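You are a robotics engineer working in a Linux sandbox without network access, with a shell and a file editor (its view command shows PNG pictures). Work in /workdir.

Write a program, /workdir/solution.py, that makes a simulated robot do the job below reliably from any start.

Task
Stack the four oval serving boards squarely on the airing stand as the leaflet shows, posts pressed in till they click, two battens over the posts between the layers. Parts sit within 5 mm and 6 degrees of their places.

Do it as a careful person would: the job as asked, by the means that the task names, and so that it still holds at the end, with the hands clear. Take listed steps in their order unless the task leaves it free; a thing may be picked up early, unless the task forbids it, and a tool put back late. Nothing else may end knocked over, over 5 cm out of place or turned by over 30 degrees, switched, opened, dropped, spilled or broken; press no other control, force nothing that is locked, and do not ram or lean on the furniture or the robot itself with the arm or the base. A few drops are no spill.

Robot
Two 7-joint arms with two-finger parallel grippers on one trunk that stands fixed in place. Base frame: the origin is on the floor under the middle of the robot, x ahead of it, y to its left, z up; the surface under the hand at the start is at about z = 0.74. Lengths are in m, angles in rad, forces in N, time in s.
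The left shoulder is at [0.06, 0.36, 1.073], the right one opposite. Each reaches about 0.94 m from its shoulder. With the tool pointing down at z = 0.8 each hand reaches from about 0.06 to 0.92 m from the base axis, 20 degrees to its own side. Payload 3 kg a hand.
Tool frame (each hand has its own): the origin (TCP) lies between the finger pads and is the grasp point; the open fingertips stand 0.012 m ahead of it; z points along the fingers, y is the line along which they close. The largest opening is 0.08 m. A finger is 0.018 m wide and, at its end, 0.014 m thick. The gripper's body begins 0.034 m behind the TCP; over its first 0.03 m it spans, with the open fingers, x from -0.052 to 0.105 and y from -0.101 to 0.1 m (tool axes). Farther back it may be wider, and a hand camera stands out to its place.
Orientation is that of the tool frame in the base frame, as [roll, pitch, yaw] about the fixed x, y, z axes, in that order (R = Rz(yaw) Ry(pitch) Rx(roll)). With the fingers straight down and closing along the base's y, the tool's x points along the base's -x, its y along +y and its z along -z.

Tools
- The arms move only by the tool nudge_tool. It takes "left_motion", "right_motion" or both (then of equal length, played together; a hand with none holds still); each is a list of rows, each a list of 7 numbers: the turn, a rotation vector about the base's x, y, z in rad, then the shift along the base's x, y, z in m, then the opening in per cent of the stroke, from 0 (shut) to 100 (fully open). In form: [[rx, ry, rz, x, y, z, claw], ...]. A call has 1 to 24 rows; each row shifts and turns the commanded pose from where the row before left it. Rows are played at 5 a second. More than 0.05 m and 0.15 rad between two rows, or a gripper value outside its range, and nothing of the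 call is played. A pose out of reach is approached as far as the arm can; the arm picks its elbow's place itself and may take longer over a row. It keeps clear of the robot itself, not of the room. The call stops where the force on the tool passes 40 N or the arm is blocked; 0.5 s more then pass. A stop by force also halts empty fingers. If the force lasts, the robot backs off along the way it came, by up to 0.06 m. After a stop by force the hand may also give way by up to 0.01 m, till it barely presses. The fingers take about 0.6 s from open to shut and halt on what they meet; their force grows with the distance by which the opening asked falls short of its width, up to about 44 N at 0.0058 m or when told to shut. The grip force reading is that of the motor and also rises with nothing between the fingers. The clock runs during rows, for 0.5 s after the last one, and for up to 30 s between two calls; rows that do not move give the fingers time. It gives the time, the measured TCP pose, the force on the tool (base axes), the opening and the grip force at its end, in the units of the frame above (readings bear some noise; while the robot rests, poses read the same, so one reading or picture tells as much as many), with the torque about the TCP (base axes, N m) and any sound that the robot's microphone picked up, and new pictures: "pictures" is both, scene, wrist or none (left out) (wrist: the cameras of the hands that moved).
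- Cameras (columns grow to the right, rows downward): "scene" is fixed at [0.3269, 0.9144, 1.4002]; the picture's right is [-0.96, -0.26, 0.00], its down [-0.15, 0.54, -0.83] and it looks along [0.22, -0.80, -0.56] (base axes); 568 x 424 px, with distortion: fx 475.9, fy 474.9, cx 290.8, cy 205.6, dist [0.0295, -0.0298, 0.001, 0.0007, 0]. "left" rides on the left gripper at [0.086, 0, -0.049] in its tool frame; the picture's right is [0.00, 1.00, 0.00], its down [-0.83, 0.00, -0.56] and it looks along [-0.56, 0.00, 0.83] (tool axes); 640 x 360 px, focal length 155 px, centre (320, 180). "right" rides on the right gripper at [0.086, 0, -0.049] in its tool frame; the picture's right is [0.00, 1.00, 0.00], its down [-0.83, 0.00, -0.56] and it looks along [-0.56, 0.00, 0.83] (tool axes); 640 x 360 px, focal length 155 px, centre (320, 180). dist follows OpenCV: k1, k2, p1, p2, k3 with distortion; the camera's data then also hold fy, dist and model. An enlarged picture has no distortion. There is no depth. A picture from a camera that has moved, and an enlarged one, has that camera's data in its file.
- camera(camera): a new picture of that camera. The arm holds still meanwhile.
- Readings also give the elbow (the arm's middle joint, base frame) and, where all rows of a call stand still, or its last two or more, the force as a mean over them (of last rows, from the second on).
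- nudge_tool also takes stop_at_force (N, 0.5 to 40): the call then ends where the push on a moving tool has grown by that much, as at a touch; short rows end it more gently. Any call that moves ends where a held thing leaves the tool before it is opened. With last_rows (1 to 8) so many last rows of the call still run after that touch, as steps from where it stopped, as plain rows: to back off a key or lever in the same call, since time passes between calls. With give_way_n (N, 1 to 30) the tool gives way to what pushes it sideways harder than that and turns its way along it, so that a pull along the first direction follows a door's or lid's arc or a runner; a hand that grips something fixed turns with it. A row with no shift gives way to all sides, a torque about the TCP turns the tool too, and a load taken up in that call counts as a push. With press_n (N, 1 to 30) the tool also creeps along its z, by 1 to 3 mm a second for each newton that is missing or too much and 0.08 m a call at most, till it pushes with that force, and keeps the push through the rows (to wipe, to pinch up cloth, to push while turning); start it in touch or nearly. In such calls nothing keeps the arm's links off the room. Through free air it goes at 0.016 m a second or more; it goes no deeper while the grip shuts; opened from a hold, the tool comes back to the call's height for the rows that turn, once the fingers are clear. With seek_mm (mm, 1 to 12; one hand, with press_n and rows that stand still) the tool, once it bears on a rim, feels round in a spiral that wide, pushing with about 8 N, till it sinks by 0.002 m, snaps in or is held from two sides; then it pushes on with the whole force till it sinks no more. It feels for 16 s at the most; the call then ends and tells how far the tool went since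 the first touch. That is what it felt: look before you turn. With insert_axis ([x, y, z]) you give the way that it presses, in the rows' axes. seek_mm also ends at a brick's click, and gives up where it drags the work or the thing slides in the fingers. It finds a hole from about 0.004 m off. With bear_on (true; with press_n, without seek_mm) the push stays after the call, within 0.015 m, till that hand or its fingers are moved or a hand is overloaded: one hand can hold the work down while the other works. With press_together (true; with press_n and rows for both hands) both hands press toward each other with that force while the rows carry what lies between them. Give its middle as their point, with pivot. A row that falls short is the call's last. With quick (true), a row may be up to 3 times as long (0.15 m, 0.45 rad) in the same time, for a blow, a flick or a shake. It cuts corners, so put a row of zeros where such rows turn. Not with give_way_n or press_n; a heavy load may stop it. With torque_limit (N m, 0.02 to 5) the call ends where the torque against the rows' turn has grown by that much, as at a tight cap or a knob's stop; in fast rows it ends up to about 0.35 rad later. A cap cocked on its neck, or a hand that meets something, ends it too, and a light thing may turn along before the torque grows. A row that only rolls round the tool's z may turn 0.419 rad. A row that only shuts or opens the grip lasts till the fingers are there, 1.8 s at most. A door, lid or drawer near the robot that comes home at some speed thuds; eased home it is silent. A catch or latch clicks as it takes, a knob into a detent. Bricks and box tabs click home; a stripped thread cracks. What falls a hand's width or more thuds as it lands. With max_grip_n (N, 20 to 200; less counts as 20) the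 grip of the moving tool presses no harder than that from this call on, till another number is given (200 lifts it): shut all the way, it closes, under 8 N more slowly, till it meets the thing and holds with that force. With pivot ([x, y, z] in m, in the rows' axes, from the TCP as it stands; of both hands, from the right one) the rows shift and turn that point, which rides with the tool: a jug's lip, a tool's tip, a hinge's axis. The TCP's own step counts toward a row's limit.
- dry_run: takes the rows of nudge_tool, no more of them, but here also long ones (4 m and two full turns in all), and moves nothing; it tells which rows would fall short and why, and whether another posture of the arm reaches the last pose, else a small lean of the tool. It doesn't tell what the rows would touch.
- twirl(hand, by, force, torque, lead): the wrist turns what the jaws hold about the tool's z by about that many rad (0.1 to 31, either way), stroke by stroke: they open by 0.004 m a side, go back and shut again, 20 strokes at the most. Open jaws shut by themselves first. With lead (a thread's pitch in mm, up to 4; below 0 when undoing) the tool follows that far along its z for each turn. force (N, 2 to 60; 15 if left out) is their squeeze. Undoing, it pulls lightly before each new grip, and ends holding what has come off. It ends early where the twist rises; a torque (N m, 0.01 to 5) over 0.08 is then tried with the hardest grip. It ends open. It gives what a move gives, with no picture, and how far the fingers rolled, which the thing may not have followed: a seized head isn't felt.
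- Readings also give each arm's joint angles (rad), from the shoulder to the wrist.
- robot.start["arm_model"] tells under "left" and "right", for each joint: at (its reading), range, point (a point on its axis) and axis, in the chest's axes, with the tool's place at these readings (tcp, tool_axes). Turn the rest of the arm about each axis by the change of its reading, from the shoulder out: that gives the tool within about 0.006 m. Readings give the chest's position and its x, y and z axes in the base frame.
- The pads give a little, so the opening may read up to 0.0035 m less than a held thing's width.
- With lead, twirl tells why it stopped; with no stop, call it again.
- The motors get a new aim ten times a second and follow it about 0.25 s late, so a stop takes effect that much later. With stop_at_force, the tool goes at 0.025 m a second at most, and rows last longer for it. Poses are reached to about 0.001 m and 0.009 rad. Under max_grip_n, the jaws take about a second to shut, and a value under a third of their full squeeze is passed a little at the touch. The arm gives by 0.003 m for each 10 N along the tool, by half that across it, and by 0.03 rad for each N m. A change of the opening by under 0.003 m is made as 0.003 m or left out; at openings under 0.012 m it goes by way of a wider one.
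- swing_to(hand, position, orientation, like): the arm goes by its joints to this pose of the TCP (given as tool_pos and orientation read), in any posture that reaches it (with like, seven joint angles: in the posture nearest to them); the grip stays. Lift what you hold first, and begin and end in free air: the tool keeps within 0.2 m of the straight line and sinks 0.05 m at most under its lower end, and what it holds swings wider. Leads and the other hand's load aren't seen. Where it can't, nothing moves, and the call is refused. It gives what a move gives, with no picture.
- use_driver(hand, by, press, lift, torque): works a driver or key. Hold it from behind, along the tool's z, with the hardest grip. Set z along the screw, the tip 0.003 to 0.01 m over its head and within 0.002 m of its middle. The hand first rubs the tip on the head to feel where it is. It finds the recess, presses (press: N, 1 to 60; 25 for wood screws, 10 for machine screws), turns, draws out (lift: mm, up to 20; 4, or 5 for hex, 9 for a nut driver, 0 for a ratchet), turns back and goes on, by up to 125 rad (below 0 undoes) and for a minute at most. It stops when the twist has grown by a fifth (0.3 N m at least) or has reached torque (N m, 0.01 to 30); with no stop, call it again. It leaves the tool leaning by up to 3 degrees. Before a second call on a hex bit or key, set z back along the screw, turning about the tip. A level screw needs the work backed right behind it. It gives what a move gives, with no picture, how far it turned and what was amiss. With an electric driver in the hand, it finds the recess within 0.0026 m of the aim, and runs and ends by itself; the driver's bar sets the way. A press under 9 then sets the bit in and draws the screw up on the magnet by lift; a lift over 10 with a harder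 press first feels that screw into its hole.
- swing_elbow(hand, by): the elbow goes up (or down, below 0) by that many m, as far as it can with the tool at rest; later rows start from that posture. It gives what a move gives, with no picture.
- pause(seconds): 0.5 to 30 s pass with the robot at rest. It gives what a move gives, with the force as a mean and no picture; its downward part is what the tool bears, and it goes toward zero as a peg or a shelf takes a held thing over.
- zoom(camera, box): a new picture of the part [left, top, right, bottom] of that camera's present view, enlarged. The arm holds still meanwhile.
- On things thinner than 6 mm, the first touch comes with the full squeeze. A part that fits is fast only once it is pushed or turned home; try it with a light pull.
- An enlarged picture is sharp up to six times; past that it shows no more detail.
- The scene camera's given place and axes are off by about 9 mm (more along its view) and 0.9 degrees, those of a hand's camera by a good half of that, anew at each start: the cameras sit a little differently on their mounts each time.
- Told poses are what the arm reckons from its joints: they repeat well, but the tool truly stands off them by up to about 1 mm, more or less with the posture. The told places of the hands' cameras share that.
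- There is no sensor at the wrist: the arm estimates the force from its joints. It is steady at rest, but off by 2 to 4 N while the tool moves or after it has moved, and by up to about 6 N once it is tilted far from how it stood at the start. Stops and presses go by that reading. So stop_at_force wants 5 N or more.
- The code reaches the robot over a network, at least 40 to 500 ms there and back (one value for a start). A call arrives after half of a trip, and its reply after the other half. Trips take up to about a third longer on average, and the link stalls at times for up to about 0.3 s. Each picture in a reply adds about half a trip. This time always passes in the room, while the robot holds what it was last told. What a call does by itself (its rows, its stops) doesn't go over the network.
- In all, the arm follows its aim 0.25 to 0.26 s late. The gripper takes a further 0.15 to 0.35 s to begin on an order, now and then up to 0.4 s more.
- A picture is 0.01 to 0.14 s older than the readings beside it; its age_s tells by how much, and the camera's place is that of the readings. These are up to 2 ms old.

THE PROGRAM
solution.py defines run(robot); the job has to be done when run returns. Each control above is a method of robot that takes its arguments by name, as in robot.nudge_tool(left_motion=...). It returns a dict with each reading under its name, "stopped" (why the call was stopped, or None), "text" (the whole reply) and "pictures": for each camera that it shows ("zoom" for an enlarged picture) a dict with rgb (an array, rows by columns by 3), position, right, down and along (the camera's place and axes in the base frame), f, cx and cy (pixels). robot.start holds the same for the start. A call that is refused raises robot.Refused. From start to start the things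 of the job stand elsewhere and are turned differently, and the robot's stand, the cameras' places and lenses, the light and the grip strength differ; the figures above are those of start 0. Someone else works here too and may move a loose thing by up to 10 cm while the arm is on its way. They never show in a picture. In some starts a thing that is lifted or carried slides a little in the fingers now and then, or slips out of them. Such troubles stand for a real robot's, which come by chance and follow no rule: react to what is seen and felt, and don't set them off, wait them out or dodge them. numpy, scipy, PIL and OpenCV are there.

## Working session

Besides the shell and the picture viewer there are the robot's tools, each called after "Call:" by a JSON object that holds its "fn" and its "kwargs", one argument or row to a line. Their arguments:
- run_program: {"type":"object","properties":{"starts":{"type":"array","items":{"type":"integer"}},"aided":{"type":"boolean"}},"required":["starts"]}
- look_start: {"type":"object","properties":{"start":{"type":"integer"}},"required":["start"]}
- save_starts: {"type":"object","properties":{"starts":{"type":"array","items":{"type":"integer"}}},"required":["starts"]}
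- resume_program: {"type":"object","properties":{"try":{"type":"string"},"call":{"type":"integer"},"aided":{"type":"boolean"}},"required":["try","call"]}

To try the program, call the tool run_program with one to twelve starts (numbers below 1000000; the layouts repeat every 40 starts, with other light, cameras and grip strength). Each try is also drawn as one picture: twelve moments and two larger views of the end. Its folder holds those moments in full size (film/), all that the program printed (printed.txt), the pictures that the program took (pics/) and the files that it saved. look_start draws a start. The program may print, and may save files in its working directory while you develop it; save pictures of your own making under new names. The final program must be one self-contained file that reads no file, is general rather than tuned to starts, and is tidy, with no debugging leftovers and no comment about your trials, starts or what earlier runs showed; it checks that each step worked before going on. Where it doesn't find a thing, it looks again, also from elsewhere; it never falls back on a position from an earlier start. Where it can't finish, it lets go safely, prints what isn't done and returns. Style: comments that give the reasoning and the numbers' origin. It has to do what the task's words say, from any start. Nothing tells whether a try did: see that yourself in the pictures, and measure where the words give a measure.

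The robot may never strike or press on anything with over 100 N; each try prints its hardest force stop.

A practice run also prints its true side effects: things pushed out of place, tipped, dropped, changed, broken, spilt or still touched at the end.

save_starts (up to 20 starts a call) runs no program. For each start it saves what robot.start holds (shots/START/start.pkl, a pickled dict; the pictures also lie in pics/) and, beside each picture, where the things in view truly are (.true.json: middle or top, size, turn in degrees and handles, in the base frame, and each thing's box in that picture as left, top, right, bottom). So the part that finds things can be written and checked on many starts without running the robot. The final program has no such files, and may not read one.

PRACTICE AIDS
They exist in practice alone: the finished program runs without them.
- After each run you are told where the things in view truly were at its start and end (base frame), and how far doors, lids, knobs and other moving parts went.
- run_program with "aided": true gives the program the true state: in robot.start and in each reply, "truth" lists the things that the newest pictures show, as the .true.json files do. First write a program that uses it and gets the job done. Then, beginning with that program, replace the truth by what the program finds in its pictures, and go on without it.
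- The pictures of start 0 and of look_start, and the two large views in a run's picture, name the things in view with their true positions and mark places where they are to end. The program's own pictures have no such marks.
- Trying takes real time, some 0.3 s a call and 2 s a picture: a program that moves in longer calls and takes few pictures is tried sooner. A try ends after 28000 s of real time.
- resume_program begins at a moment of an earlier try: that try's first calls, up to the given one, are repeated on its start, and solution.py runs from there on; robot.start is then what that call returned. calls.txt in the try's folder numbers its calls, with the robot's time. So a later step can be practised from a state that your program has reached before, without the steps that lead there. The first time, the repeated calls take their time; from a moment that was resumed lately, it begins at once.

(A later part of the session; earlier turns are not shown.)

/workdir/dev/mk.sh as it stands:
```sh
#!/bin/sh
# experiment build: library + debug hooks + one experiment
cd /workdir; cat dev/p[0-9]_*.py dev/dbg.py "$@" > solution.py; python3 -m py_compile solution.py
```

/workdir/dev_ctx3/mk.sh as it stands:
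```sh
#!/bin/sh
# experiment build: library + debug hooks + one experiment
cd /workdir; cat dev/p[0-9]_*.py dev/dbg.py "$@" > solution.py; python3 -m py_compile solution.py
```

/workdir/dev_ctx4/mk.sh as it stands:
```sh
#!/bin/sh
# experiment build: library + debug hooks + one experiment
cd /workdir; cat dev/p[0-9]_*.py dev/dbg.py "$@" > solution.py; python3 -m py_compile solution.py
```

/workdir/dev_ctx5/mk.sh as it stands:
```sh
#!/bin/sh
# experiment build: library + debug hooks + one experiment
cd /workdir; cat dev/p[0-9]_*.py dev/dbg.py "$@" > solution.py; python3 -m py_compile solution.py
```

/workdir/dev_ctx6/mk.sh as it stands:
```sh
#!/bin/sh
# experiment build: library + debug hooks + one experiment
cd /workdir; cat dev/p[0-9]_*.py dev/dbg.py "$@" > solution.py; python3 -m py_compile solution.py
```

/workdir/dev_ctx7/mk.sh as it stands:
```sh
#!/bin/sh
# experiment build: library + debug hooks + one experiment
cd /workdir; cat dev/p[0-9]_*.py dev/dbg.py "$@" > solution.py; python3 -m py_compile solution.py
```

```bash
cd /workdir; cat dev/p3_eye.py dev/p4_fit.py dev/p6_stack.py
```

```text
# ----------------------------------------------------------------------------
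# The hand cameras
# ----------------------------------------------------------------------------
def camera_pose(picture):
    T = shift(*picture["position"])
    T[:3, :3] = Rotation.from_matrix(np.column_stack([picture[k] for k in ("right", "down", "along")])).as_matrix()
    return T


class View:
    """A picture with its pinhole camera; pixel k has its middle at coordinate k."""

    def __init__(self, picture, eye):
        self.rgb = np.asarray(picture["rgb"])
        self.f, self.size = picture["f"], np.array(self.rgb.shape[1::-1])
        self.centre = np.array([picture["cx"], picture["cy"]]) - 0.5
        self.told = camera_pose(picture)
        self.pose = self.told @ twist(eye.mount_error)
        self.tool = self.told @ inv(eye.mount)
        self.fingers = placed(self.tool, finger_shape(eye.arm.opening))
        self.grey = eye.grey

    def project(self, points):
        local = (np.asarray(points, float) - self.pose[:3, 3]) @ self.pose[:3, :3]
        return self.centre + self.f * local[..., :2] / np.maximum(local[..., 2:], 1e-3)

    def depth(self, points):
        return (points - self.pose[:3, 3]) @ self.pose[:3, 2]

    def shows(self, points):
        pixels = self.project(points)
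        return np.all((pixels > 5) & (pixels < self.size - 6), axis=-1)

    def sample(self, image, points, outside=0):
        """Values of an image at points in space (a 2-D array of them)."""
        return cv2.remap(image, self.project(points).astype(np.float32), None, cv2.INTER_LINEAR, borderValue=outside)

    @cached_property
    def balanced(self):
        """The picture in units of the table's grey, which takes out brightness and colour cast."""
        return cv2.GaussianBlur(self.rgb.astype(np.float32), (0, 0), 0.7) / self.grey

    @cached_property
    def tones(self):
        """For each colour of the kit an image that is higher on it than on what lies round it."""
        r, g, b = cv2.split(self.balanced)
        redder = np.maximum(0.68 * r - g, 0)        # than pale wood, as the boards are
        pale = r + 0.5 * g - 1.5 * b - 4 * redder
        return {"pale": pale, "blue": 2.5 * (b - r), "dark": 0.6 * r - g - 0.6 * b,
                "peg": np.maximum(pale, 0)}         # blind to the edge between a black socket and its blue rail


def level_grid(frame, half_x, half_y, cell):
    """Points on the xy plane of a frame, rows along its y and columns along its x."""
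    x, y = np.meshgrid(np.arange(-half_x, half_x + cell / 2, cell), np.arange(-half_y, half_y + cell / 2, cell))
    return apply(frame, np.stack([x, y, 0 * x], -1))


class Eye:
    """The camera of one hand, with what has been learnt about its mount and its colours."""

    def __init__(self, arm, picture):
        self.arm = arm
        self.mount = inv(arm.pose) @ camera_pose(picture)
        self.mount_error = np.zeros(6)
        self.grey = np.ones(3, np.float32)
        self.f, self.centre = picture["f"], np.array([picture["cx"], picture["cy"]])
        self.size = np.array(np.shape(picture["rgb"])[1::-1])

    def look(self, points=None):
        """A picture; enlarged on the given points, if any."""
        robot, side = self.arm.robot, self.arm.side
        if points is not None:
            local = apply(inv(self.arm.pose @ self.mount @ twist(self.mount_error)), np.reshape(points, (-1, 3)))
            pixels = np.clip(self.centre + self.f * local[:, :2] / np.maximum(local[:, 2:], 0.01), 0, self.size)
            low, high = pixels.min(0), pixels.max(0)
            part = max(((high - low) / self.size).max(), 1 / 6)      # six times is the sharpest
            if part < 0.9:
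                corner = np.clip((low + high - part * self.size) / 2, 0, (1 - part) * self.size)
                area = [float(v) for v in (*corner, *(corner + part * self.size - 1e-6))]
                return View(robot.zoom(camera=side, box=area)["pictures"]["zoom"], self)
        return View(robot.camera(camera=side)["pictures"][side], self)

    def aimed(self, target, heading, lean, distance):
        """The hand's pose that has the target 15 degrees above the picture's middle, clear of the
        fingers. The camera looks 34 degrees off the fingers, so a lean of -19 looks straight down."""
        T = hand_down([0, 0, 0], heading, lean)
        camera = T @ self.mount @ turn("x", 15)
        return shift(*(target - camera[:3, 3] - distance * camera[:3, 2])) @ T

    def go_over(self, target, height):
        """Bring the camera over a target, looking straight down, with whatever heading reaches best."""
        poses = [self.aimed(target, self.arm.bearing(target) + self.arm.sign * by, -19, height) for by in (70, 0, -70, -150)]
        self.arm.travel(self.arm.within_reach(next((T for T in poses if self.arm.can_take(T)), poses[-1])))

    def look_round(self, target, headings, lean):
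        """Pictures of all within 0.17 m of a target, from several sides."""
        views = []
        for heading in headings:
            self.arm.travel(self.arm.within_reach(self.aimed(target, heading, lean, 0.34)))
            views.append(self.look(around(target, 0.17, 0.07, 0.1)))
        return views

    def learn_grey(self, view):
        """The table's colour is the median of the near-neutral colours on the work area."""
        area = level_grid(flat(0.56, view.pose[1, 3], 0), 0.24, 0.4, 0.005)
        values = view.sample(view.rgb.astype(np.float32), area).reshape(-1, 3)
        values = values[(values.min(1) > 20) & (values.max(1) < 1.4 * values.min(1))]
        if len(values):
            self.grey = view.grey = np.median(values, 0).astype(np.float32)

    def calibrate(self, things, holes, kind):
        """Learn how the camera sits on its mount (it is off by about 5 mm and 0.5 degrees). Seen from all
        sides, the holes of some things have to come out at the same places and as far apart as they are."""
        target = np.mean([apply(pose, holes) for pose in things[:4]], (0, 1))
        sightings = []
        for by, lean in ((80, 0), (80, 30), (0, 30), (0, 5), (-80, 0), (-80, 30)):
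            pose = self.aimed(target, self.arm.bearing(target) + self.arm.sign * by, lean, 0.28 + lean / 500)
            if self.arm.can_take(pose):
                self.arm.travel(pose)
                view = self.look(around(target, 0.11))
                seen = np.reshape(round_holes(view, *kind), (-1, 3))
                sightings.append((view.told, apply(inv(view.pose), seen)))
        error, agreeing = fit_mount(sightings, things, holes, self.mount_error)
        if agreeing < 14:
            raise Trouble(f"the {self.arm.side} camera sees too few holes to be calibrated on")
        self.mount_error = error


def fit_mount(sightings, things, holes, start):
    """The mount error that fits the sightings (told camera pose, rays to holes), and how many rays agree
    with it. The things' places are fitted too, and the arm's error of about 0.7 mm in each view."""
    height = apply(things[0], holes)[0, 2]
    spread = np.r_[[0.006] * 3, [0.007] * 3, [0.02, 0.02, 0.1] * len(things), [0.0007] * 3 * len(sightings)]

    def misses(p):
        moves, slips = np.split(p[6:].reshape(-1, 3), [len(things)])
        model = np.vstack([apply(pose @ twist([x, y, 0, 0, 0, yaw]), holes) for pose, (x, y, yaw) in zip(things, moves)])
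        seen = [np.zeros((0, 3))]
        for (told, rays), slip in zip(sightings, slips):
            camera = shift(*slip) @ told @ twist(p[:6])
            way = rays @ camera[:3, :3].T
            seen.append(camera[:3, 3] + way * (height - camera[2, 3]) / way[:, 2:])
        return (np.vstack(seen)[:, None] - model)[..., :2]

    p = np.r_[start, np.zeros(len(spread) - 6)]
    for near, tolerance in ((0.022, 0.001), (0.004, 0.0003)):
        pairs = norm(misses(p), axis=2) < near
        p = least_squares(lambda q: np.r_[misses(q)[pairs].ravel() / tolerance, q / spread], p, loss="soft_l1", x_scale=1e-3).x
    return p[:6], np.sum(norm(misses(p), axis=2) < 0.0007)


# ----------------------------------------------------------------------------
# Shapes, as lists of (convex point set, colour), and fitting their outlines to pictures
# ----------------------------------------------------------------------------
def placed(T, shape):
    return [(apply(T, points), colour) for points, colour in shape]


def hiders(shape):
    return [(points, None) for points, _ in shape]


def parts_above(shape, z):
    return [(points, colour) for points, colour in shape if points[:, 2].max() > z]


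def board_shape():
    """Origin in its middle, z toward the large face. Three lobes each way; the underside is undercut."""
    lobes = [[(0, 77), (35, 76.4), (70, 74), (100, 68.8), (112, 61.4)],
             [(112, 61.4), (122, 60.2), (136.4, 53.4), (143.6, 42.4), (146.4, 30)],
             [(146.4, 30), (154, 25.6), (159, 14), (160, 0)]]
    profile = [(2, 9), (0, 7), (0, 2.5), (4, -4), (11, -9)]     # inset and height, mm
    return [(np.array([[sx * x * (1 - inset / 160), sy * y * (1 - inset / 77), z] for x, y in lobe
                       for inset, z in profile for sx in (-1, 1) for sy in (-1, 1)]) / 1000, "dark")
            for lobe in lobes]


def post_shape(start):
    """The part of a post from this far above the end of its peg, where its origin is."""
    return [(np.vstack([ring(POST_R, start), ring(POST_R, POST_LEN - 0.01), ring(0.0035, POST_LEN)]), "pale")]


POST_SHAPE = [(np.vstack([ring(0.005, 0), ring(0.005, PEG_LEN)]), "peg"), (post_shape(PEG_LEN)[0][0], "peg")]
BOARD_SHAPE = board_shape()
BATTEN_SHAPE = [(box(*np.outer(BATTEN, (-0.5, 0.5))), "pale")]
STAND_SHAPE = [(box((-0.11, 0.11), (-0.105, 0.105), (0, 0.02)), "blue"),
               (box((-0.1, -0.07), (-0.105, 0.105), (0.02, RAIL_TOP)), "blue"),
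               (box((0.07, 0.1), (-0.105, 0.105), (0.02, RAIL_TOP)), "blue")]


def finger_shape(opening):
    """The fingers and the palm in the tool frame, as things that hide others."""
    shape = [(box((-0.03, 0.028), (-0.1, 0.1), (-0.036, -0.04)), None)]
    for s in (-1, 1):
        a = s * opening / 2
        shape.append((box((-0.011, 0.011), (a - s * 0.002, a + s * 0.016), (-0.011, 0.013)), None))
        shape.append((np.vstack([box((-0.012, 0.012), (a + s * 0.005, a + s * 0.017), (-0.008,)),
                                 box((-0.013, 0.013), (a + s * 0.008, a + s * 0.028), (-0.024, -0.036))]), None))
    return shape


def outline(view, shape, spacing=5.0):
    """Points on the visible outline of a shape (later parts lie in front), their outward
    directions in the picture, and their colours. Parts of colour None only hide others."""
    labels = np.full(view.rgb.shape[:2], -1, np.int32)
    points, normals, owners = [np.zeros((0, 3))], [np.zeros((0, 2))], [np.zeros(0, int)]
    for index, (corners, colour) in enumerate(shape):
        corners = corners[view.depth(corners) > 0.008]
        if len(corners) < 4:
            continue
        pixels, depth = view.project(corners), view.depth(corners)
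        hull = cv2.convexHull(pixels.astype(np.float32), returnPoints=False)[:, 0]
        cv2.fillConvexPoly(labels, np.round(pixels[hull] * 8).astype(np.int32), index, shift=3)
        if colour is None:
            continue
        a, b = hull, np.roll(hull, -1)
        sides = pixels[b] - pixels[a]
        ends = np.cumsum(norm(sides, axis=1))
        along = np.arange(spacing / 2, ends[-1], spacing)
        k = np.searchsorted(ends, along)
        length = norm(sides[k], axis=1)
        part = 1 - (ends[k] - along) / length
        part = part * depth[a[k]] / (part * depth[a[k]] + (1 - part) * depth[b[k]])     # undo the perspective
        points.append(corners[a[k]] + part[:, None] * (corners[b[k]] - corners[a[k]]))
        normals.append(sides[k][:, ::-1] * [1, -1] / length[:, None])
        owners.append(np.full(len(k), index))
    points, normals, owners = np.vstack(points), np.vstack(normals), np.concatenate(owners)
    inside = view.shows(points)
    points, normals, owners, pixels = points[inside], normals[inside], owners[inside], view.project(points[inside])
    colours = np.array([str(colour) for _, colour in shape] + [""])
    inner, outer = (labels[tuple(np.round(pixels + d * normals).astype(int).T[::-1])] for d in (-2, 2.5))
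    seen = (colours[inner] == colours[owners]) & (colours[outer] != colours[owners]) & (outer < owners)
    return points[seen], normals[seen], colours[owners[seen]]


def tone_falls(view, pixels, across, colours):
    """How far the tone of each row's colour falls from pixels - across to pixels + across."""
    fall = np.zeros(pixels.shape[:2], np.float32)
    for colour in set(colours):
        mine = colours == colour
        inner, outer = (cv2.remap(view.tones[colour], (pixels[mine] + s * across[mine, None]).astype(np.float32), None,
                                  cv2.INTER_LINEAR, borderMode=cv2.BORDER_REPLICATE) for s in (-1, 1))
        fall[mine] = inner - outer
    return fall


def edges_near(view, points, normals, colours, reach):
    """For each outline point: the offset in pixels of the best edge within reach (m), and its strength."""
    span = np.maximum(2.0, reach * view.f / view.depth(points))[:, None]
    steps = np.linspace(-1, 1, 41)
    offsets = span * steps
    pixels = view.project(points)[:, None] + offsets[..., None] * normals[:, None]
    fall = tone_falls(view, pixels, np.maximum(1.0, span / 20) * normals, colours)
    best = (np.minimum(fall, 0.25) * (1 - 0.4 * steps ** 2) + 0.1 * fall).argmax(1)
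    near = np.abs(offsets - offsets[np.arange(len(best)), best, None]) <= np.maximum(2.0, span / 10)
    peak = (fall * near).max(1)
    weight = (np.maximum(fall - 0.7 * peak[:, None], 0) + 1e-12) * near
    return (weight * offsets).sum(1) / weight.sum(1), peak


def fit_shape(views, shape, guess, spread, reaches, in_front=()):
    """Fit a shape's outline to the edges in the views, searched within each of the reaches (m) in
    turn. spread tells how far its pose may be off the guess: three shifts (m) and three turns (rad)
    in its own axes. Returns the pose and the share of the outline that lies on an edge."""
    spread = np.array(spread, float)
    free = np.diag(spread)[spread > 0]
    p, share = np.zeros(len(free)), 0.0
    for reach in reaches:
        T, matches, total = guess @ twist(p @ free), [], 0
        for view in views:
            points, normals, colours = outline(view, placed(T, shape) + hiders(in_front) + view.fingers)
            if len(points) == 0:
                continue
            offsets, strength = edges_near(view, points, normals, colours, reach)
            total += len(points)
            points, normals, offsets = (values[strength > 0.05] for values in (points, normals, offsets))
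            matches.append((view, apply(inv(T), points), normals * view.depth(points)[:, None] / view.f,
                            view.project(points) + offsets[:, None] * normals))
        if sum(len(match[1]) for match in matches) < 10:
            return guess, 0.0

        def misses(q):
            pose = guess @ twist(q @ free)
            return np.concatenate([np.sum((view.project(apply(pose, local)) - seen) * across, 1)
                                   for view, local, across, seen in matches])

        # Reweighted least squares: edges that belong to other things lose their say. Neighbouring
        # points err alike, so the whole outline counts as 30 measurements.
        tolerance = reach / 4
        for _ in range(4):
            miss = misses(p)
            weight = 1 / (1 + (miss / tolerance) ** 2) / tolerance ** 2 * 30 / len(miss)
            J = np.column_stack([(misses(p + 1e-3 * d) - miss) / 1e-3 for d in np.eye(len(p))])
            p = p - np.linalg.solve(J.T @ (weight[:, None] * J) + np.eye(len(p)), J.T @ (weight * miss) + p)
        share = np.sum(np.abs(misses(p)) < max(2 * tolerance, 0.0006)) / total
    return guess @ twist(p @ free), share


def search_shape(view, shape, guess):
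    """The level pose within 12 cm and 40 degrees of the guess where the outline shows best."""
    points, normals, colours = outline(view, placed(guess, shape) + view.fingers, spacing=12.0)
    if len(points) == 0:
        return guess
    local, across = apply(inv(guess), points), normals * 0.004 * view.f / view.depth(points)[:, None]
    shifts = level_grid(np.eye(4), 0.12, 0.12, 0.004).reshape(-1, 3)
    best, most = guess, 0.0
    for yaw in np.arange(-40, 41, 2.5):
        T = guess @ turn("z", yaw)
        falls = tone_falls(view, view.project(apply(T, local)[:, None] + shifts), across, colours)
        scores = np.clip(falls, -0.2, 0.2).mean(0)
        if scores.max() > most:
            best, most = shift(*shifts[scores.argmax()]) @ T, scores.max()
    return best


# ----------------------------------------------------------------------------
# The stack as far as it is built
# ----------------------------------------------------------------------------
def post_place(k):
    return shift(*CORNERS[k], RAIL_TOP - PEG_LEN)


def board_place(k):
    return shift(z=level(k) + BOARD[2] / 2)


def batten_place(k):
    return flat(HOLE_X if k % 2 else -HOLE_X, 0, 90, level(k // 2 + 1) - BATTEN[2] / 2)


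class Stack:
    """Where the stand is and how many parts of each kind are in their places on it."""

    def __init__(self, pose):
        self.pose = pose
        self.posts = self.boards = self.battens = 0

    def middle(self):
        return apply(self.pose, [0, 0, level(self.boards)])

    def shape(self):
        """In the stand's frame, from the bottom up, so that upper parts hide lower ones."""
        shape = list(STAND_SHAPE)
        for layer in range(self.boards):
            shape += placed(board_place(layer), BOARD_SHAPE)
            for k in range(2 * layer, min(self.battens, 2 * layer + 2)):
                shape += placed(batten_place(k), BATTEN_SHAPE)
        for k in range(self.posts):
            covered = level((self.battens + 1 - k % 2) // 2) - RAIL_TOP
            shape += placed(post_place(k), post_shape(PEG_LEN + covered))
        return shape

    def placed_shape(self):
        return placed(self.pose, self.shape())

    def post_obstacles(self):
        return [(self.pose @ post_place(k), POST_R, POST_R, POST_TOP) for k in range(self.posts)]

    def board_obstacles(self):
        top = TABLE + level(self.boards - 1) + BOARD[2]
        return [(self.pose, *half, top) for half in ((0.112, 0.077), (0.146, 0.06), (0.16, 0.03)) if self.boards]

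    def obstacles(self):
        battens = batten_obstacles(self.pose @ batten_place(k) for k in range(self.battens))
        stand = [(self.pose @ shift(*points.mean(0)), *np.ptp(points, axis=0)[:2] / 2, TABLE + points[:, 2].max())
                 for points, _ in STAND_SHAPE]
        return stand + self.post_obstacles() + self.board_obstacles() + battens

    def refit(self, eye, view, in_front=(), top_board=True):
        """Measure the stand's place anew, since it may have been moved. Under 30 per cent of the
        outline on an edge is what chance gives; the stand is then searched for in a whole picture."""
        shape = [(points, colour if top_board or colour != "dark" else None) for points, colour in self.shape()]

        def fit(view, guess):
            spread = [0.003, 0.003, 0, 0, 0, 0.02]
            pose, share = fit_shape([view], shape, guess, spread, [0.006, 0.004, 0.003], in_front)
            return share, fit_shape([view], shape, pose, spread, [0.0015], in_front)[0]

        share, pose = fit(view, self.pose)
        if share < 0.4:
            view = eye.look()
            share, pose = max((share, pose), fit(view, search_shape(view, self.shape(), self.pose)), key=lambda f: f[0])
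        if share < 0.3:
            raise Trouble("the stand is not to be seen")
        self.pose = pose


def loose_post_obstacles(posts):
    """Standing or leaning posts, with 4 mm to spare; a lying one would only roll aside."""
    return [(shift(*point), POST_R + 0.004, POST_R + 0.004, point[2] + 0.004)
            for pose in posts if tilt(pose) < FALLEN for point in post_axis(pose)]


def batten_obstacles(battens):
    """Each in quarters, as it may slant."""
    quarters = [pose @ shift(x=k * BATTEN[0] / 8) for pose in battens for k in (-3, -1, 1, 3)]
    return [(flat(*T[:2, 3], direction(T[:, 0])), BATTEN[0] / 8, BATTEN[1] / 2, T[2, 3] + BATTEN[2] / 2) for T in quarters]


def leaflet_obstacles(foot):
    """It leans back by 30 degrees; in steps, as high as the gripper's body comes near it."""
    return [(flat(foot + z * np.tan(np.radians(30)) + 0.2, 0, 0), 0.2, 1, TABLE + z + 0.004) for z in np.arange(0, 0.12, 0.008)]


def rack_obstacles(boards):
    return [(pose @ turn("x", -90), half, BOARD[2] / 2, RACK_MIDDLE + top)
            for pose in boards for half, top in ((0.112, 0.077), (0.146, 0.06), (0.16, 0.03))]
```

```bash
cd /workdir; cat dev/p5_find.py dev/dbg.py; cat dev/lg.sh dev/lay.sh
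```

```text
# ----------------------------------------------------------------------------
# Finding things. Colours are in units of the table's grey.
# ----------------------------------------------------------------------------
def is_blue(colour):
    return (colour[..., 2] > 1.12 * colour[..., 0]) & (colour[..., 2] > 0.25)


def is_pale_wood(colour):
    return (colour[..., 0] > 1.3 * colour[..., 2]) & (colour[..., 1] > 0.68 * colour[..., 0]) & (colour[..., 0] > 0.6)


# Kinds of hole: the height of the rim, the diameter and the material round it.
SOCKET = TABLE + RAIL_TOP, SOCKET_D, is_blue
BATTEN_HOLE = TABLE + BATTEN[2], BATTEN_HOLE_D, is_pale_wood
SOCKETS = np.column_stack([CORNERS, [RAIL_TOP] * 4])
BATTEN_HOLES = box((-HOLE_Y, HOLE_Y), (0,), (BATTEN[2] / 2,))


def peaks(score, floor, size):
    """Indices of the local maxima above a floor, the highest first."""
    score = score.astype(np.float32)
    found = np.argwhere((score > floor) & (score == cv2.dilate(score, np.ones((size, size), np.uint8))))
    return [tuple(index) for index in found[np.argsort(-score[tuple(found.T)])]]


def dark_spots(view, z, diameter, is_material):
    """Middles of round dark spots of this diameter in a material whose top is at height z."""
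    grid = level_grid(flat(0.58, view.pose[1, 3], 0, z), 0.38, 0.42, diameter / 8)
    image = view.sample(view.balanced, grid)
    radius = np.hypot(*np.mgrid[-7:8, -7:8])
    disc, rim = (np.float32(m) / m.sum() for m in (radius < 3, (radius > 4.7) & (radius < 6.3)))
    beside = cv2.filter2D(image, -1, rim)
    light = image.sum(2)
    # Against the dimmest part of the rim, so that edges and corners give nothing.
    dimmest = cv2.erode(cv2.GaussianBlur(light, (0, 0), 0.8), np.uint8(rim > 0))
    depth = (dimmest - cv2.filter2D(light, -1, disc)) / (beside.sum(2) + 0.05) * is_material(beside)
    return [grid[index] for index in peaks(depth, 0.12, 9)[:40]]


def hole_middle(view, guess, diameter):
    """The middle of a level round hole near the guess, from its rim; None if there is no such rim."""
    light = view.balanced.sum(2)
    out = ring(1, 0)
    middle = np.array(guess, float)
    for reach in (0.6, 0.4, 0.25):
        radii = diameter / 2 * np.linspace(1 - reach, 1 + reach, 61)
        profiles = view.sample(light, middle + out[:, None] * radii[:, None])
        rise = np.maximum(np.gradient(cv2.GaussianBlur(profiles, (7, 1), 0), axis=1), 0)
        rise = np.maximum(rise - 0.6 * rise.max(1, keepdims=True), 0) + 1e-9
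        rim = rise @ radii / rise.sum(1)
        fit = least_squares(lambda p: out[:, :2] @ p[:2] + p[2] - rim, [0, 0, diameter / 2], loss="cauchy", f_scale=2e-4)
        middle[:2] += fit.x[:2]
    round_enough = np.percentile(np.abs(fit.fun), 70) < 0.0005 and abs(2 * fit.x[2] / diameter - 1) < 0.15
    return middle if round_enough else None


def round_holes(view, z, diameter, is_material):
    middles = [hole_middle(view, spot, diameter) for spot in dark_spots(view, z, diameter, is_material)]
    return [middle for middle in middles if middle is not None]


def find_stand(view):
    """The empty stand, from its square of sockets; the outline then tells which way the rails run.
    Its height is left free in that fit, for the camera may not be calibrated yet."""
    spots = np.array(dark_spots(view, *SOCKET))
    best, most = None, 0.4
    for a, b in permutations(spots, 2):
        side = np.cross(UP, b - a)
        if abs(norm(side) - HOLE_X - HOLE_Y) < 0.012 and all(
                norm(spots - corner - side, axis=1).min() < 0.012 for corner in (a, b)):
            guess = flat(*(a + b + side)[:2] / 2, direction(b - a))
            pose, share = fit_shape([view], STAND_SHAPE, guess, [0.003, 0.003, 0.006, 0, 0, 0.03], [0.008, 0.005, 0.003])
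            if share > most:
                best, most = at_height(pose, TABLE), share
    return best


def wood_mask(view):
    """Pale wood, also on a post's shaded side."""
    r, g, b = cv2.split(view.balanced)
    return np.uint8((r > 1.3 * b) & (g > 0.66 * r) & (r > 0.3))


def tops_seen(view, shape, points):
    """For each point, how high the part of a shape is that the picture shows in its place; 0 where there is none."""
    tops = np.zeros(view.rgb.shape[:2], np.float32)
    for corners in sorted((corners for corners, _ in shape), key=lambda corners: corners[:, 2].max()):
        cv2.fillConvexPoly(tops, np.int32(cv2.convexHull(view.project(corners).astype(np.float32))), corners[:, 2].max())
    pixels = np.clip(np.round(view.project(points)), 0, view.size - 1).astype(int)
    return tops[pixels[..., 1], pixels[..., 0]]


def find_rods(views, middle, known, shape, radii, rod_through):
    """Loose posts or battens near a place, however they lie; radii are their least and greatest half width.
    A point of a rod's axis is well inside pale wood in every view in which no known part hides it. In two
    views at least that wood is no wider than the rod, and belongs neither to a known part nor to another rod."""
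    grid = level_grid(flat(*middle[:2], 0), 0.26, 0.26, 0.004)
    grid = np.vstack([grid + z * UP for z in np.arange(radii[0], 0.19, 0.004)])
    possible, fresh = True, []
    for view in views:
        to_edge = cv2.distanceTransform(wood_mask(view), cv2.DIST_L2, 5)
        size = 1 + 2 * round(radii[1] * view.f / 0.3)
        thickness = cv2.dilate(to_edge, cv2.getStructuringElement(cv2.MORPH_ELLIPSE, (size, size)))
        scale = np.maximum(view.depth(grid), 0.01) / view.f
        inside = view.sample(to_edge, grid, outside=1e9) * scale > radii[0] - 0.003
        hidden = tops_seen(view, known, grid) > grid[..., 2]
        possible &= inside | hidden
        fresh.append(inside & ~hidden & (view.sample(thickness, grid, outside=1e9) * scale < radii[1] + 0.002))
    points, fresh = grid[possible], np.array(fresh)[:, possible]
    rods, explained = [], [part for part in known if part[1] == "pale"]
    for _ in range(12):
        fresh &= np.array([tops_seen(view, explained, points) == 0 for view in views])
        points, fresh = points[fresh.sum(0) >= 2], fresh[:, fresh.sum(0) >= 2]
        if len(points) < 12:
            break
        near = longest_row(points)
        pose = rod_through(views, points[near], known)
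        points, fresh = points[~near], fresh[:, ~near]
        if pose is not None:
            rods.append(pose)
            explained = placed(pose, shape)
    return rods


def find_posts(views, middle, known):
    return find_rods(views, middle, known, post_shape(0), (POST_R, POST_R), post_through)


def find_any_battens(views, middle, known):
    return find_rods(views, middle, known, BATTEN_SHAPE, (BATTEN[2] / 2, norm(BATTEN[1:]) / 2), batten_through)


def longest_row(points):
    """Which of the points lie along the line, a post long at most, that they cover most of."""
    pairs = points[np.random.default_rng(0).integers(len(points), size=(1500, 2))]
    best, most = np.ones(len(points), bool), 0
    for a, b in pairs[np.abs(norm(pairs[:, 1] - pairs[:, 0], axis=1) - 0.09) < 0.06]:
        along = (points - (a + b) / 2) @ (b - a) / norm(b - a)
        aside = norm(np.cross(points - a, b - a), axis=1) / norm(b - a)
        covered = len(np.unique(np.round(along[(aside < 0.003) & (np.abs(along) < POST_LEN / 2)] / 0.005)))
        if covered > most:
            best, most = (aside < 0.006) & (np.abs(along) < 0.12), covered
    return best


def post_through(views, points, known):
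    """The post along a row of points, or None. The width of the wood along the row tells where it ends
    and which end is the peg; a post that stands has its peg down, maybe hidden in the holder."""
    middle = points.mean(0)
    axis = np.linalg.svd(points - middle, full_matrices=False)[2][0]
    heights = np.arange(-0.016, POST_LEN + 0.016, 0.002)
    profile = np.interp(heights, [0, PEG_LEN, PEG_LEN + 0.001, POST_LEN - 0.01, POST_LEN], [0.01, 0.01, 0.014, 0.014, 0.007], 0, 0)
    options = []
    for way in (way for way in (axis, -axis) if way[2] > -0.5):
        line, widths = middle + np.arange(-0.2, 0.2, 0.002)[:, None] * way, []
        for view in views:
            across = np.cross(way, middle - view.pose[:3, 3])
            strip = line[:, None] + np.linspace(-0.011, 0.011, 45)[:, None] * across / norm(across)
            widths.append(0.022 * view.sample(np.float32(wood_mask(view)), strip, outside=1).mean(1))
        misses = np.abs(sliding_window_view(np.minimum(np.min(widths, 0), 0.014), len(profile)) - profile)
        misses = misses[:, heights > (0.03 if way[2] > 0.5 else -1)].mean(1)
        options.append((misses.min(), line[misses.argmin()] - heights[0] * way, way))
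    miss, foot, way = min(options, key=lambda option: option[0])
    guess = shift(*foot) @ turn("z", direction(way)) @ turn("y", 90 - direction([norm(way[:2]), way[2]]))
    pose, share = fit_post(views, guess, [0.006, 0.006, 0.004, 0.05, 0.05, 0])
    axis = post_axis(pose)
    rays = [axis[5] - view.pose[:3, 3] for view in views if view.shows(axis).all()]
    from_the_side = sum(norm(np.cross(ray, pose[:3, 2])) > 0.45 * norm(ray) for ray in rays)
    if miss > 0.002 or share < 0.44 or from_the_side < 2 or not TABLE - 0.004 < axis[:, 2].min() < TABLE + RAIL_TOP + 0.015:
        return None
    return flat(*axis[-1, :2], 0, axis[0, 2]) if tilt(pose) < 1.5 else pose     # the fit is good to a degree


def post_axis(post):
    return apply(post, np.outer(np.linspace(0, POST_LEN, 11), UP))


def fit_post(views, guess, spread):
    """Of a post that stands, only the upper part shows against the table; its lean takes a few rounds to settle."""
    shape = placed(shift(z=-0.1), POST_SHAPE if tilt(guess) > FALLEN else post_shape(0.04))
    pose = guess @ shift(z=0.1)
    for _ in range(3):
        pose, share = fit_shape(views, shape, pose, spread, [0.006, 0.004, 0.002, 0.0015])
        if share < 0.35 or not 1.5 < tilt(pose) < FALLEN:
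            break
    return pose @ shift(z=-0.1), share


def batten_through(views, points, known):
    """The batten along a row of points, or None; the row is at least as long as the wood between the holes.
    Its outline hardly tells which face is up, so the pose has a level y axis whichever way the holes run."""
    def level_pose(middle, axis):
        return shift(*middle) @ turn("z", direction(axis)) @ turn("y", -direction([norm(axis[:2]), axis[2]]))

    def best_fit(guesses):
        return max((fit_shape(views, BATTEN_SHAPE, guess @ turn("x", roll), [0.01, 0.004, 0.004, 0.1, 0.03, 0.03],
                              [0.015, 0.008, 0.004, 0.002], in_front) for guess in guesses for roll in (0, 90)),
                   key=lambda fit: fit[1])

    middle = points.mean(0)
    line = level_pose(middle, np.linalg.svd(points - middle, full_matrices=False)[2][0])
    along = apply(inv(line), points)[:, 0]
    in_front = parts_above(known, middle[2])
    pose, _ = best_fit(line @ shift(x=x) for x in (along.mean(), along.min() + 0.08, along.max() - 0.08))
    pose, share = best_fit([level_pose(pose[:3, 3], pose[:3, 0])])
    if share < 0.57 or sum(view.shows(batten_points(pose)).all() for view in views) < 3:
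        return None
    return level_pose(pose[:3, 3], pose[:3, 0])


def batten_points(pose):
    return apply(pose, box(np.linspace(-1, 1, 27), (-1, 0, 1), (0,)) * BATTEN / 2)


def flat_battens(views, known):
    """The known ones and those that two of the views agree on; a raised or slanting one shows elsewhere in each."""
    battens = list(known)
    for a, b in combinations([pose for view in views for pose in find_battens(view)], 2):
        if apart(a, b) < 0.003 and all(apart(a, other) > 0.01 for other in battens):
            battens.append(a)
    return battens


def find_battens(view):
    """Battens that lie on the table, the nearest first: pairs of holes with pale wood between them."""
    spots = dark_spots(view, *BATTEN_HOLE)
    battens = []
    for a, b in combinations(spots, 2):
        if abs(norm(b - a) - 2 * HOLE_Y) < 0.008:
            guess = flat(*(a + b)[:2] / 2, direction(b - a), TABLE + BATTEN[2] / 2)
            strip = level_grid(guess @ shift(z=BATTEN[2] / 2), 0.07, 0.007, 0.007)
            if is_pale_wood(view.sample(view.balanced, strip)).mean() > 0.9:
                pose, share = fit_batten(view, guess)
                if share > 0.35:
                    battens.append(pose)
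    return sorted(battens, key=lambda pose: pose[0, 3])


def fit_batten(view, guess, shape=BATTEN_SHAPE):
    return fit_shape([view], shape, guess, [0.003, 0.003, 0, 0, 0, 0.03], [0.005, 0.0025, 0.0015])


def leaflet_behind(view, batten):
    """The x of the leaflet's white foot, if that shows within 0.12 m behind a batten; else None."""
    grid = level_grid(flat(*batten[:2, 3], 0), 0.12, 0.06, 0.002)
    colours = view.sample(view.balanced, grid)
    neutral = (colours[..., 0] < 1.2 * colours[..., 2]) & (colours[..., 2] > 0.3)
    if not neutral[:, :60].any():
        return None
    white = neutral & (colours[..., 2] > 1.35 * np.median(colours[:, :60, 2][neutral[:, :60]]))
    beyond = grid[0, 68:, 0][white[:, 68:].mean(0) > 0.25]
    return beyond[0] if len(beyond) > 2 else None


def on_edge(x, y, yaw):
    """A board in the rack: its y is up, and its large face looks to the right of the yaw."""
    return flat(x, y, yaw, RACK_MIDDLE) @ turn("x", 90)


def find_boards(views):
    """Boards on edge in the rack, the nearest first. A board's middle plane is dark wood in every
    view, and the air beside it and beyond its ends is not."""
    cell, reach = 0.003, 64
    grid = level_grid(flat(0.64, 0.42, 0, RACK_MIDDLE), 0.42, 0.42, cell)
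    slices = []
    for height, half in ((0.068, 0.07), (0.05, 0.125), (0.02, 0.148)):
        darkness = [view.sample(view.tones["dark"], grid + height * UP, outside=-1) for view in views]
        slices.append((np.clip((np.min(darkness, 0) + 0.55) / 0.25, 0, 1), half))
    y, x = np.mgrid[-reach:reach + 1, -reach:reach + 1] * cell
    yaws, scores = np.arange(-180, 0, 2.0), []
    for yaw in np.radians(yaws):
        along, across = np.abs(x * np.cos(yaw) + y * np.sin(yaw)), np.abs(y * np.cos(yaw) - x * np.sin(yaw))
        score = 0
        for dark, half in slices:
            wood = (along < half) & (across < 0.004)
            sides = (along < half) & (np.abs(across - RACK_PITCH / 2) < 0.004)
            ends = (np.abs(along - 0.18) < 0.01) & (across < 0.004)
            score += cv2.filter2D(dark, -1, np.float32(wood / wood.sum() - 0.4 * sides / sides.sum() - 0.2 * ends / ends.sum()))
        scores.append(score / len(slices))
    boards = []
    for index in peaks(np.max(scores, 0) * (grid[..., 0] > TABLE_EDGE + 0.03), 0.55, 7)[:16]:
        guess = on_edge(*grid[index][:2], yaws[np.argmax([score[index] for score in scores])])
        # The boards stand in one row, side by side with the one that shows best.
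        offsets = [inv(other) @ guess for other in boards]
        if all(d[0, 0] > 0.98 and abs(d[0, 3]) < 0.08 and 0.04 < abs(d[2, 3]) < LAYERS * RACK_PITCH for d in offsets):
            boards.append(guess)
    return sorted(boards, key=lambda pose: pose[0, 3])


def fit_board_on_edge(view, guess):
    """From above a board is a dark stripe, whose long sides tell little about where it ends. So the
    sides are fitted first, then the place along them is searched at which both ends show."""
    spread = [0.003, 0, 0.006, 0.005, 0.05, 0]
    pose, _ = fit_shape([view], BOARD_SHAPE, guess, spread, [0.02, 0.014, 0.007])

    def ends_show(T):
        points, normals, colours = outline(view, placed(T, BOARD_SHAPE) + view.fingers, spacing=1.0)
        way = view.project(points + 0.001 * T[:3, 0]) - view.project(points)
        facing, pixels = np.sum(normals * way, 1) / norm(way, axis=1), view.project(points)[:, None]
        return sum(np.clip(tone_falls(view, pixels[end], width * normals[end], colours[end]), -0.3, 0.3).mean()
                   for end in (facing > 0.7, facing < -0.7) for width in (2, 5) if end.any())

    pose = max((pose @ shift(x=x) for x in np.arange(-0.07, 0.07, 0.002)), key=ends_show)
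    return fit_shape([view], BOARD_SHAPE, pose, [0.01, *spread[1:]], [0.007, 0.005, 0.003, 0.002])


import pickle as _pk, sys as _sys, time as _time, traceback as _tb
from PIL import Image as _Im
np.set_printoptions(precision=4, suppress=True, linewidth=200)
_log = open('log.txt', 'a')
_n = [0]
def log(*a, **k):
    print(*a, file=_log, flush=True, **k)
def _who(k=2):
    f = _sys._getframe(k); names = []
    while f and len(names) < 3 and f.f_code.co_name not in ('step', 'attempt'):
        if f.f_code.co_name not in ('run', '<lambda>', '_logged'): names.append(f.f_code.co_name)
        f = f.f_back
    return '<'.join(names)
def _truth(r):
    return [(t['name'], t['centre'], t['yaw'], t['tilt']) for t in r.get('truth', [])]
_play = Arm.play
def _logged(self, rows, **o):
    r = _play(self, rows, **o)
    known = ('left_', 'right_', 'chest', 'time_s', 'left joints allow', 'right joints allow')
    extra = [l for l in r['text'].split('\n') if not l.startswith(known)]
    extra = [l.replace("the force on the tool changed by as much as was asked; the commanded pose now lies on the row's line, as far along as the tool got", 'touch') for l in extra]
    s = self.side
    log(f"{r['time_s']:.1f}", s[0], len(rows), _who(), *o.values(), 'p', r[s + '_tool_pos'], 'F', r[s + '_ft_force'], 'op', r[s + '_opening'],
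        'q', np.round(r[s + '_joint angles'], 1).tolist(), extra or '')
    return r
Arm.play = _logged
_swing = Arm.swing
def _swung(self, goal, posture):
    try:
        return _swing(self, goal, posture)
    finally:
        r = self.readings; s = self.side
        log(f"{r['time_s']:.1f}", s[0], 'SWING', _who(), 'p', r[s + '_tool_pos'], 'miss %.1f' % (apart(self.pose, goal) * 1000), 'op', r[s + '_opening'], 'q', np.round(r[s + '_joint angles'], 1).tolist(),
            [l for l in r['text'].split('\n') if not l.startswith(('left_', 'right_', 'chest', 'time_s', 'left joints allow', 'right joints allow'))] or '')
Arm.swing = _swung
_look = Eye.look
def _looked(self, points=None):
    v = _look(self, points); _n[0] += 1; v.number = _n[0]
    _pk.dump(dict(v.__dict__, rgb=None, side=self.arm.side), open(f'v{_n[0]:03d}.pkl', 'wb'))
    _Im.fromarray(v.rgb).save(f'v{_n[0]:03d}.png')
    log('   LOOK', _n[0], self.arm.side, _who(), 'zoom %.1f' % (v.f / self.f))
    return v
Eye.look = _looked
_fit = fit_shape
_fits = []
def fit_shape(views, shape, guess, spread, reaches, in_front=()):
    pose, share = _fit(views, shape, guess, spread, reaches, in_front)
    d = inv(guess) @ pose
    _fits.append(dict(views=[v.number for v in views], shape=shape, guess=guess, spread=spread, reaches=reaches, in_front=in_front, pose=pose, share=share))
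    log('   FIT', len(_fits) - 1, [v.number for v in views], _who(), 'share %.2f' % share, 'd', np.round(d[:3, 3] * 1000, 1), np.round(Rotation.from_matrix(d[:3, :3]).as_rotvec(degrees=True), 1),
        'at', pose[:3, 3], '%.1f' % direction(pose[:, 0]))
    return pose, share
_attempt = Job.attempt
def _attempted(self, name, step):
    log('STEP', name)
    return _attempt(self, name, step)
Job.attempt = _attempted
_init = Trouble.__init__
def _tinit(self, *a):
    log('TROUBLE', *a, _who()); Exception.__init__(self, *a)
Trouble.__init__ = _tinit
_fm = fit_mount
def fit_mount(s, *a):
    m = _fm(s, *a); log('   MOUNT', m[0] * 1000, m[1], [len(h) for _, h in s]); return m
_run = run
def run(robot):
    try:
        _run(robot)
    finally:
        _pk.dump(_fits, open('fits.pkl', 'wb'))
#!/bin/sh
# lg.sh 016_start1 before after [max] [pattern]: context round troubles
grep -B$2 -A$3 ${4:+-m$4} "TROUBLE.*$5" /workdir/runs/$1/log.txt | sed 's/<put_[a-z]*//; s/<take_[a-z]*//; s/move<travel/trav/; s/<add//' | if [ -z "$Q" ]; then sed 's/ q \[[^]]*\]//'; else cat; fi | cut -c1-${W:-200}
#!/bin/sh
# first measured offsets of each laid board, and number of pushes
for d in /workdir/runs/$1_start*; do echo -n "$(basename $d): "; awk '/STEP squaring/{f=1} f&&/see_top_board<square_board share/{if($4 ~ /^see_top/){s=$0; sub(/.* d /,"",s); sub(/ at .*/,"",s); gsub(/[][]/," ",s); split(s,a," "); printf "(%s %s %s°) ", a[1],a[2],a[6]; f=0}}' $d/log.txt; echo "pushes $(grep -c "feel<push<square_board 12" $d/log.txt) leant $(grep -c leant $d/log.txt)"; done
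```

```bash
cd /workdir; cp -r dev dev_ctx8; sh dev/mk.sh; ls runs | tail -3; df -h /workdir | tail -1
```

```text
031_start71
031_start86
031_start91
/dev/vda        252G  8.0G   74G  10% /
```

Call:
{"fn": "run_program", "kwargs": {
  "starts": [58,53,1,28],
  "aided": true
}}

```text
start 58: the program ran to its end; ended at 1048 s after 482 calls; force stops 0; side effects: none; picture: runs/032_start58/film.png
truly, at the start (base frame, m): airing stand middle [0.64, 0.093, 0.761], turned -67.0 degrees; oval serving board middle [0.579, 0.46, 0.832], turned -95.0 degrees; spacer batten middle [0.454, -0.116, 0.75], turned 176.0 degrees; spacer batten middle [0.553, -0.205, 0.75], turned -153.0 degrees; oval serving board middle [0.637, 0.455, 0.832], turned -95.0 degrees; spacer batten middle [0.659, -0.18, 0.75], turned 1.0 degrees; spacer batten middle [0.711, -0.173, 0.75], turned 179.0 degrees; oval serving board middle [0.694, 0.45, 0.832], turned -95.0 degrees; spacer batten middle [0.792, -0.202, 0.75], turned -172.0 degrees; spacer batten middle [0.851, -0.244, 0.75], turned 179.0 degrees; oval serving board middle [0.752, 0.444, 0.832], turned -95.0 degrees; corner post middle [0.837, 0.201, 0.826], turned 91.0 degrees; corner post middle [0.837, 0.151, 0.826], turned 91.0 degrees; corner post middle [0.838, 0.101, 0.826], turned 91.0 degrees; corner post middle [0.839, 0.051, 0.826], turned 91.0 degrees; glass tube middle [0.645, -0.405, 0.818], turned 90.0 degrees
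truly, at the end (base frame, m): airing stand middle [0.64, 0.092, 0.761], turned -67.0 degrees; oval serving board middle [0.641, 0.091, 0.791], turned 114.0 degrees; spacer batten middle [0.674, 0.015, 0.886], turned 113.0 degrees; spacer batten middle [0.607, 0.17, 0.81], turned 113.0 degrees; oval serving board middle [0.639, 0.094, 0.829], turned 113.0 degrees; spacer batten middle [0.673, 0.014, 0.81], turned 113.0 degrees; spacer batten middle [0.608, 0.172, 0.848], turned -67.0 degrees; oval serving board middle [0.639, 0.092, 0.867], turned 114.0 degrees; spacer batten middle [0.672, 0.015, 0.848], turned -67.0 degrees; spacer batten middle [0.607, 0.17, 0.886], turned -67.0 degrees; oval serving board middle [0.641, 0.094, 0.905], turned 115.0 degrees; corner post middle [0.527, 0.137, 0.847], turned 79.0 degrees; corner post middle [0.594, -0.02, 0.847], turned 70.0 degrees; corner post middle [0.687, 0.204, 0.847], turned 91.0 degrees; corner post middle [0.753, 0.048, 0.847], turned 80.0 degrees; brass knob middle [0.564, -0.435, 0.752], turned 90.0 degrees
batten 1: the left arm was stopped on its way

start 53: the program ran to its end; ended at 950 s after 487 calls; force stops 0; side effects: none; picture: runs/032_start53/film.png
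truly, at the start (base frame, m): airing stand middle [0.654, 0.051, 0.761], turned -88.0 degrees; oval serving board middle [0.57, 0.396, 0.832], turned -92.0 degrees; spacer batten middle [0.535, -0.283, 0.75], turned 157.0 degrees; spacer batten middle [0.631, -0.202, 0.75], turned -179.0 degrees; oval serving board middle [0.628, 0.394, 0.832], turned -92.0 degrees; spacer batten middle [0.686, -0.295, 0.75], turned -180.0 degrees; spacer batten middle [0.732, -0.27, 0.75], turned 180.0 degrees; oval serving board middle [0.686, 0.392, 0.832], turned -92.0 degrees; spacer batten middle [0.777, -0.231, 0.75], turned 177.0 degrees; spacer batten middle [0.843, -0.259, 0.75], turned -174.0 degrees; oval serving board middle [0.744, 0.39, 0.832], turned -92.0 degrees; corner post middle [0.813, 0.15, 0.826], turned 90.0 degrees; corner post middle [0.813, 0.1, 0.826], turned 90.0 degrees; corner post middle [0.812, 0.05, 0.826], turned 90.0 degrees; corner post middle [0.812, 0.0, 0.826], turned 90.0 degrees; glass tube middle [0.645, -0.505, 0.818], turned 90.0 degrees
truly, at the end (base frame, m): airing stand middle [0.651, 0.054, 0.761], turned -88.0 degrees; oval serving board middle [0.652, 0.055, 0.791], turned 91.0 degrees; spacer batten middle [0.649, 0.14, 0.81], turned 92.0 degrees; spacer batten middle [0.654, -0.03, 0.81], turned -88.0 degrees; oval serving board middle [0.652, 0.055, 0.829], turned 91.0 degrees; spacer batten middle [0.647, 0.14, 0.848], turned 92.0 degrees; spacer batten middle [0.654, -0.03, 0.848], turned 92.0 degrees; oval serving board middle [0.651, 0.053, 0.867], turned 92.0 degrees; spacer batten middle [0.647, 0.14, 0.886], turned -88.0 degrees; spacer batten middle [0.655, -0.03, 0.886], turned 92.0 degrees; oval serving board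 middle [0.652, 0.056, 0.905], turned 92.0 degrees; corner post middle [0.561, 0.136, 0.847], turned 80.0 degrees; corner post middle [0.568, -0.034, 0.847], turned 68.0 degrees; corner post middle [0.734, 0.143, 0.847], turned 87.0 degrees; corner post middle [0.741, -0.027, 0.847], turned 90.0 degrees; pouring button middle [0.379, 0.685, 0.751], turned -90.0 degrees

start 1: the program ran to its end; ended at 1065 s after 531 calls; force stops 0; side effects: none; picture: runs/032_start1/film.png
truly, at the start (base frame, m): airing stand middle [0.618, 0.028, 0.761], turned -13.0 degrees; oval serving board middle [0.571, 0.354, 0.832], turned -72.0 degrees; spacer batten middle [0.482, -0.252, 0.75], turned -158.0 degrees; spacer batten middle [0.589, -0.244, 0.75], turned -166.0 degrees; oval serving board middle [0.626, 0.371, 0.832], turned -72.0 degrees; spacer batten middle [0.666, -0.24, 0.75], turned -175.0 degrees; spacer batten middle [0.741, -0.222, 0.75], turned 180.0 degrees; oval serving board middle [0.681, 0.389, 0.832], turned -72.0 degrees; spacer batten middle [0.788, -0.286, 0.75], turned -179.0 degrees; spacer batten middle [0.839, -0.288, 0.75], turned -177.0 degrees; oval serving board middle [0.737, 0.407, 0.832], turned -72.0 degrees; corner post middle [0.842, 0.228, 0.826], turned 91.0 degrees; corner post middle [0.843, 0.178, 0.826], turned 91.0 degrees; corner post middle [0.843, 0.128, 0.826], turned 91.0 degrees; corner post middle [0.844, 0.078, 0.826], turned 91.0 degrees; glass tube middle [0.645, -0.505, 0.818], turned 90.0 degrees
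truly, at the end (base frame, m): airing stand middle [0.618, 0.029, 0.761], turned -13.0 degrees; oval serving board middle [0.619, 0.028, 0.791], turned 166.0 degrees; spacer batten middle [0.536, 0.048, 0.81], turned 167.0 degrees; spacer batten middle [0.7, 0.009, 0.81], turned -13.0 degrees; oval serving board middle [0.617, 0.03, 0.829], turned 167.0 degrees; spacer batten middle [0.535, 0.05, 0.848], turned 167.0 degrees; spacer batten middle [0.701, 0.011, 0.848], turned 167.0 degrees; oval serving board middle [0.618, 0.031, 0.867], turned 167.0 degrees; spacer batten middle [0.536, 0.05, 0.886], turned 167.0 degrees; spacer batten middle [0.701, 0.011, 0.886], turned 167.0 degrees; oval serving board middle [0.617, 0.03, 0.905], turned 166.0 degrees; corner post middle [0.516, -0.036, 0.847], turned 64.0 degrees; corner post middle [0.682, -0.074, 0.847], turned 70.0 degrees; corner post middle [0.555, 0.133, 0.847], turned 81.0 degrees; corner post middle [0.721, 0.094, 0.847], turned 83.0 degrees; pouring button middle [0.379, 0.685, 0.751], turned -90.0 degrees
post 3: a post has slid in the fingers

start 28: the program ran to its end; ended at 1105 s after 557 calls; force stops 0; side effects: none; picture: runs/032_start28/film.png
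truly, at the start (base frame, m): airing stand middle [0.631, 0.148, 0.761], turned -162.0 degrees; oval serving board middle [0.564, 0.587, 0.832], turned -108.0 degrees; spacer batten middle [0.435, -0.085, 0.75], turned 169.0 degrees; spacer batten middle [0.595, -0.139, 0.75], turned 173.0 degrees; oval serving board middle [0.619, 0.568, 0.832], turned -108.0 degrees; spacer batten middle [0.677, -0.109, 0.75], turned -179.0 degrees; spacer batten middle [0.732, -0.12, 0.75], turned 180.0 degrees; oval serving board middle [0.674, 0.55, 0.832], turned -108.0 degrees; spacer batten middle [0.796, -0.17, 0.75], turned 178.0 degrees; spacer batten middle [0.844, -0.102, 0.75], turned -178.0 degrees; oval serving board middle [0.729, 0.531, 0.832], turned -108.0 degrees; corner post middle [0.856, 0.363, 0.826], turned 83.0 degrees; corner post middle [0.85, 0.313, 0.826], turned 83.0 degrees; corner post middle [0.844, 0.263, 0.826], turned 83.0 degrees; corner post middle [0.838, 0.214, 0.826], turned 83.0 degrees; glass tube middle [0.645, -0.355, 0.818], turned 90.0 degrees
truly, at the end (base frame, m): airing stand middle [0.63, 0.147, 0.761], turned -161.0 degrees; oval serving board middle [0.629, 0.147, 0.791], turned -162.0 degrees; spacer batten middle [0.551, 0.119, 0.81], turned -161.0 degrees; spacer batten middle [0.712, 0.174, 0.81], turned -161.0 degrees; oval serving board middle [0.63, 0.146, 0.829], turned -162.0 degrees; spacer batten middle [0.551, 0.12, 0.848], turned -161.0 degrees; spacer batten middle [0.711, 0.174, 0.848], turned -161.0 degrees; oval serving board middle [0.631, 0.147, 0.867], turned -163.0 degrees; spacer batten middle [0.55, 0.121, 0.886], turned -161.0 degrees; spacer batten middle [0.711, 0.174, 0.886], turned 19.0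 degrees; oval serving board middle [0.63, 0.146, 0.905], turned -163.0 degrees; corner post middle [0.578, 0.038, 0.847], turned 68.0 degrees; corner post middle [0.739, 0.093, 0.847], turned 79.0 degrees; corner post middle [0.522, 0.201, 0.847], turned 90.0 degrees; corner post middle [0.683, 0.256, 0.847], turned 91.0 degrees; tube rail middle [0.579, -0.62, 0.747], turned -89.0 degrees
post 3: the left arm was stopped on its way
board 1: the left arm was stopped on its way
batten 4: the right arm was stopped on its way
```

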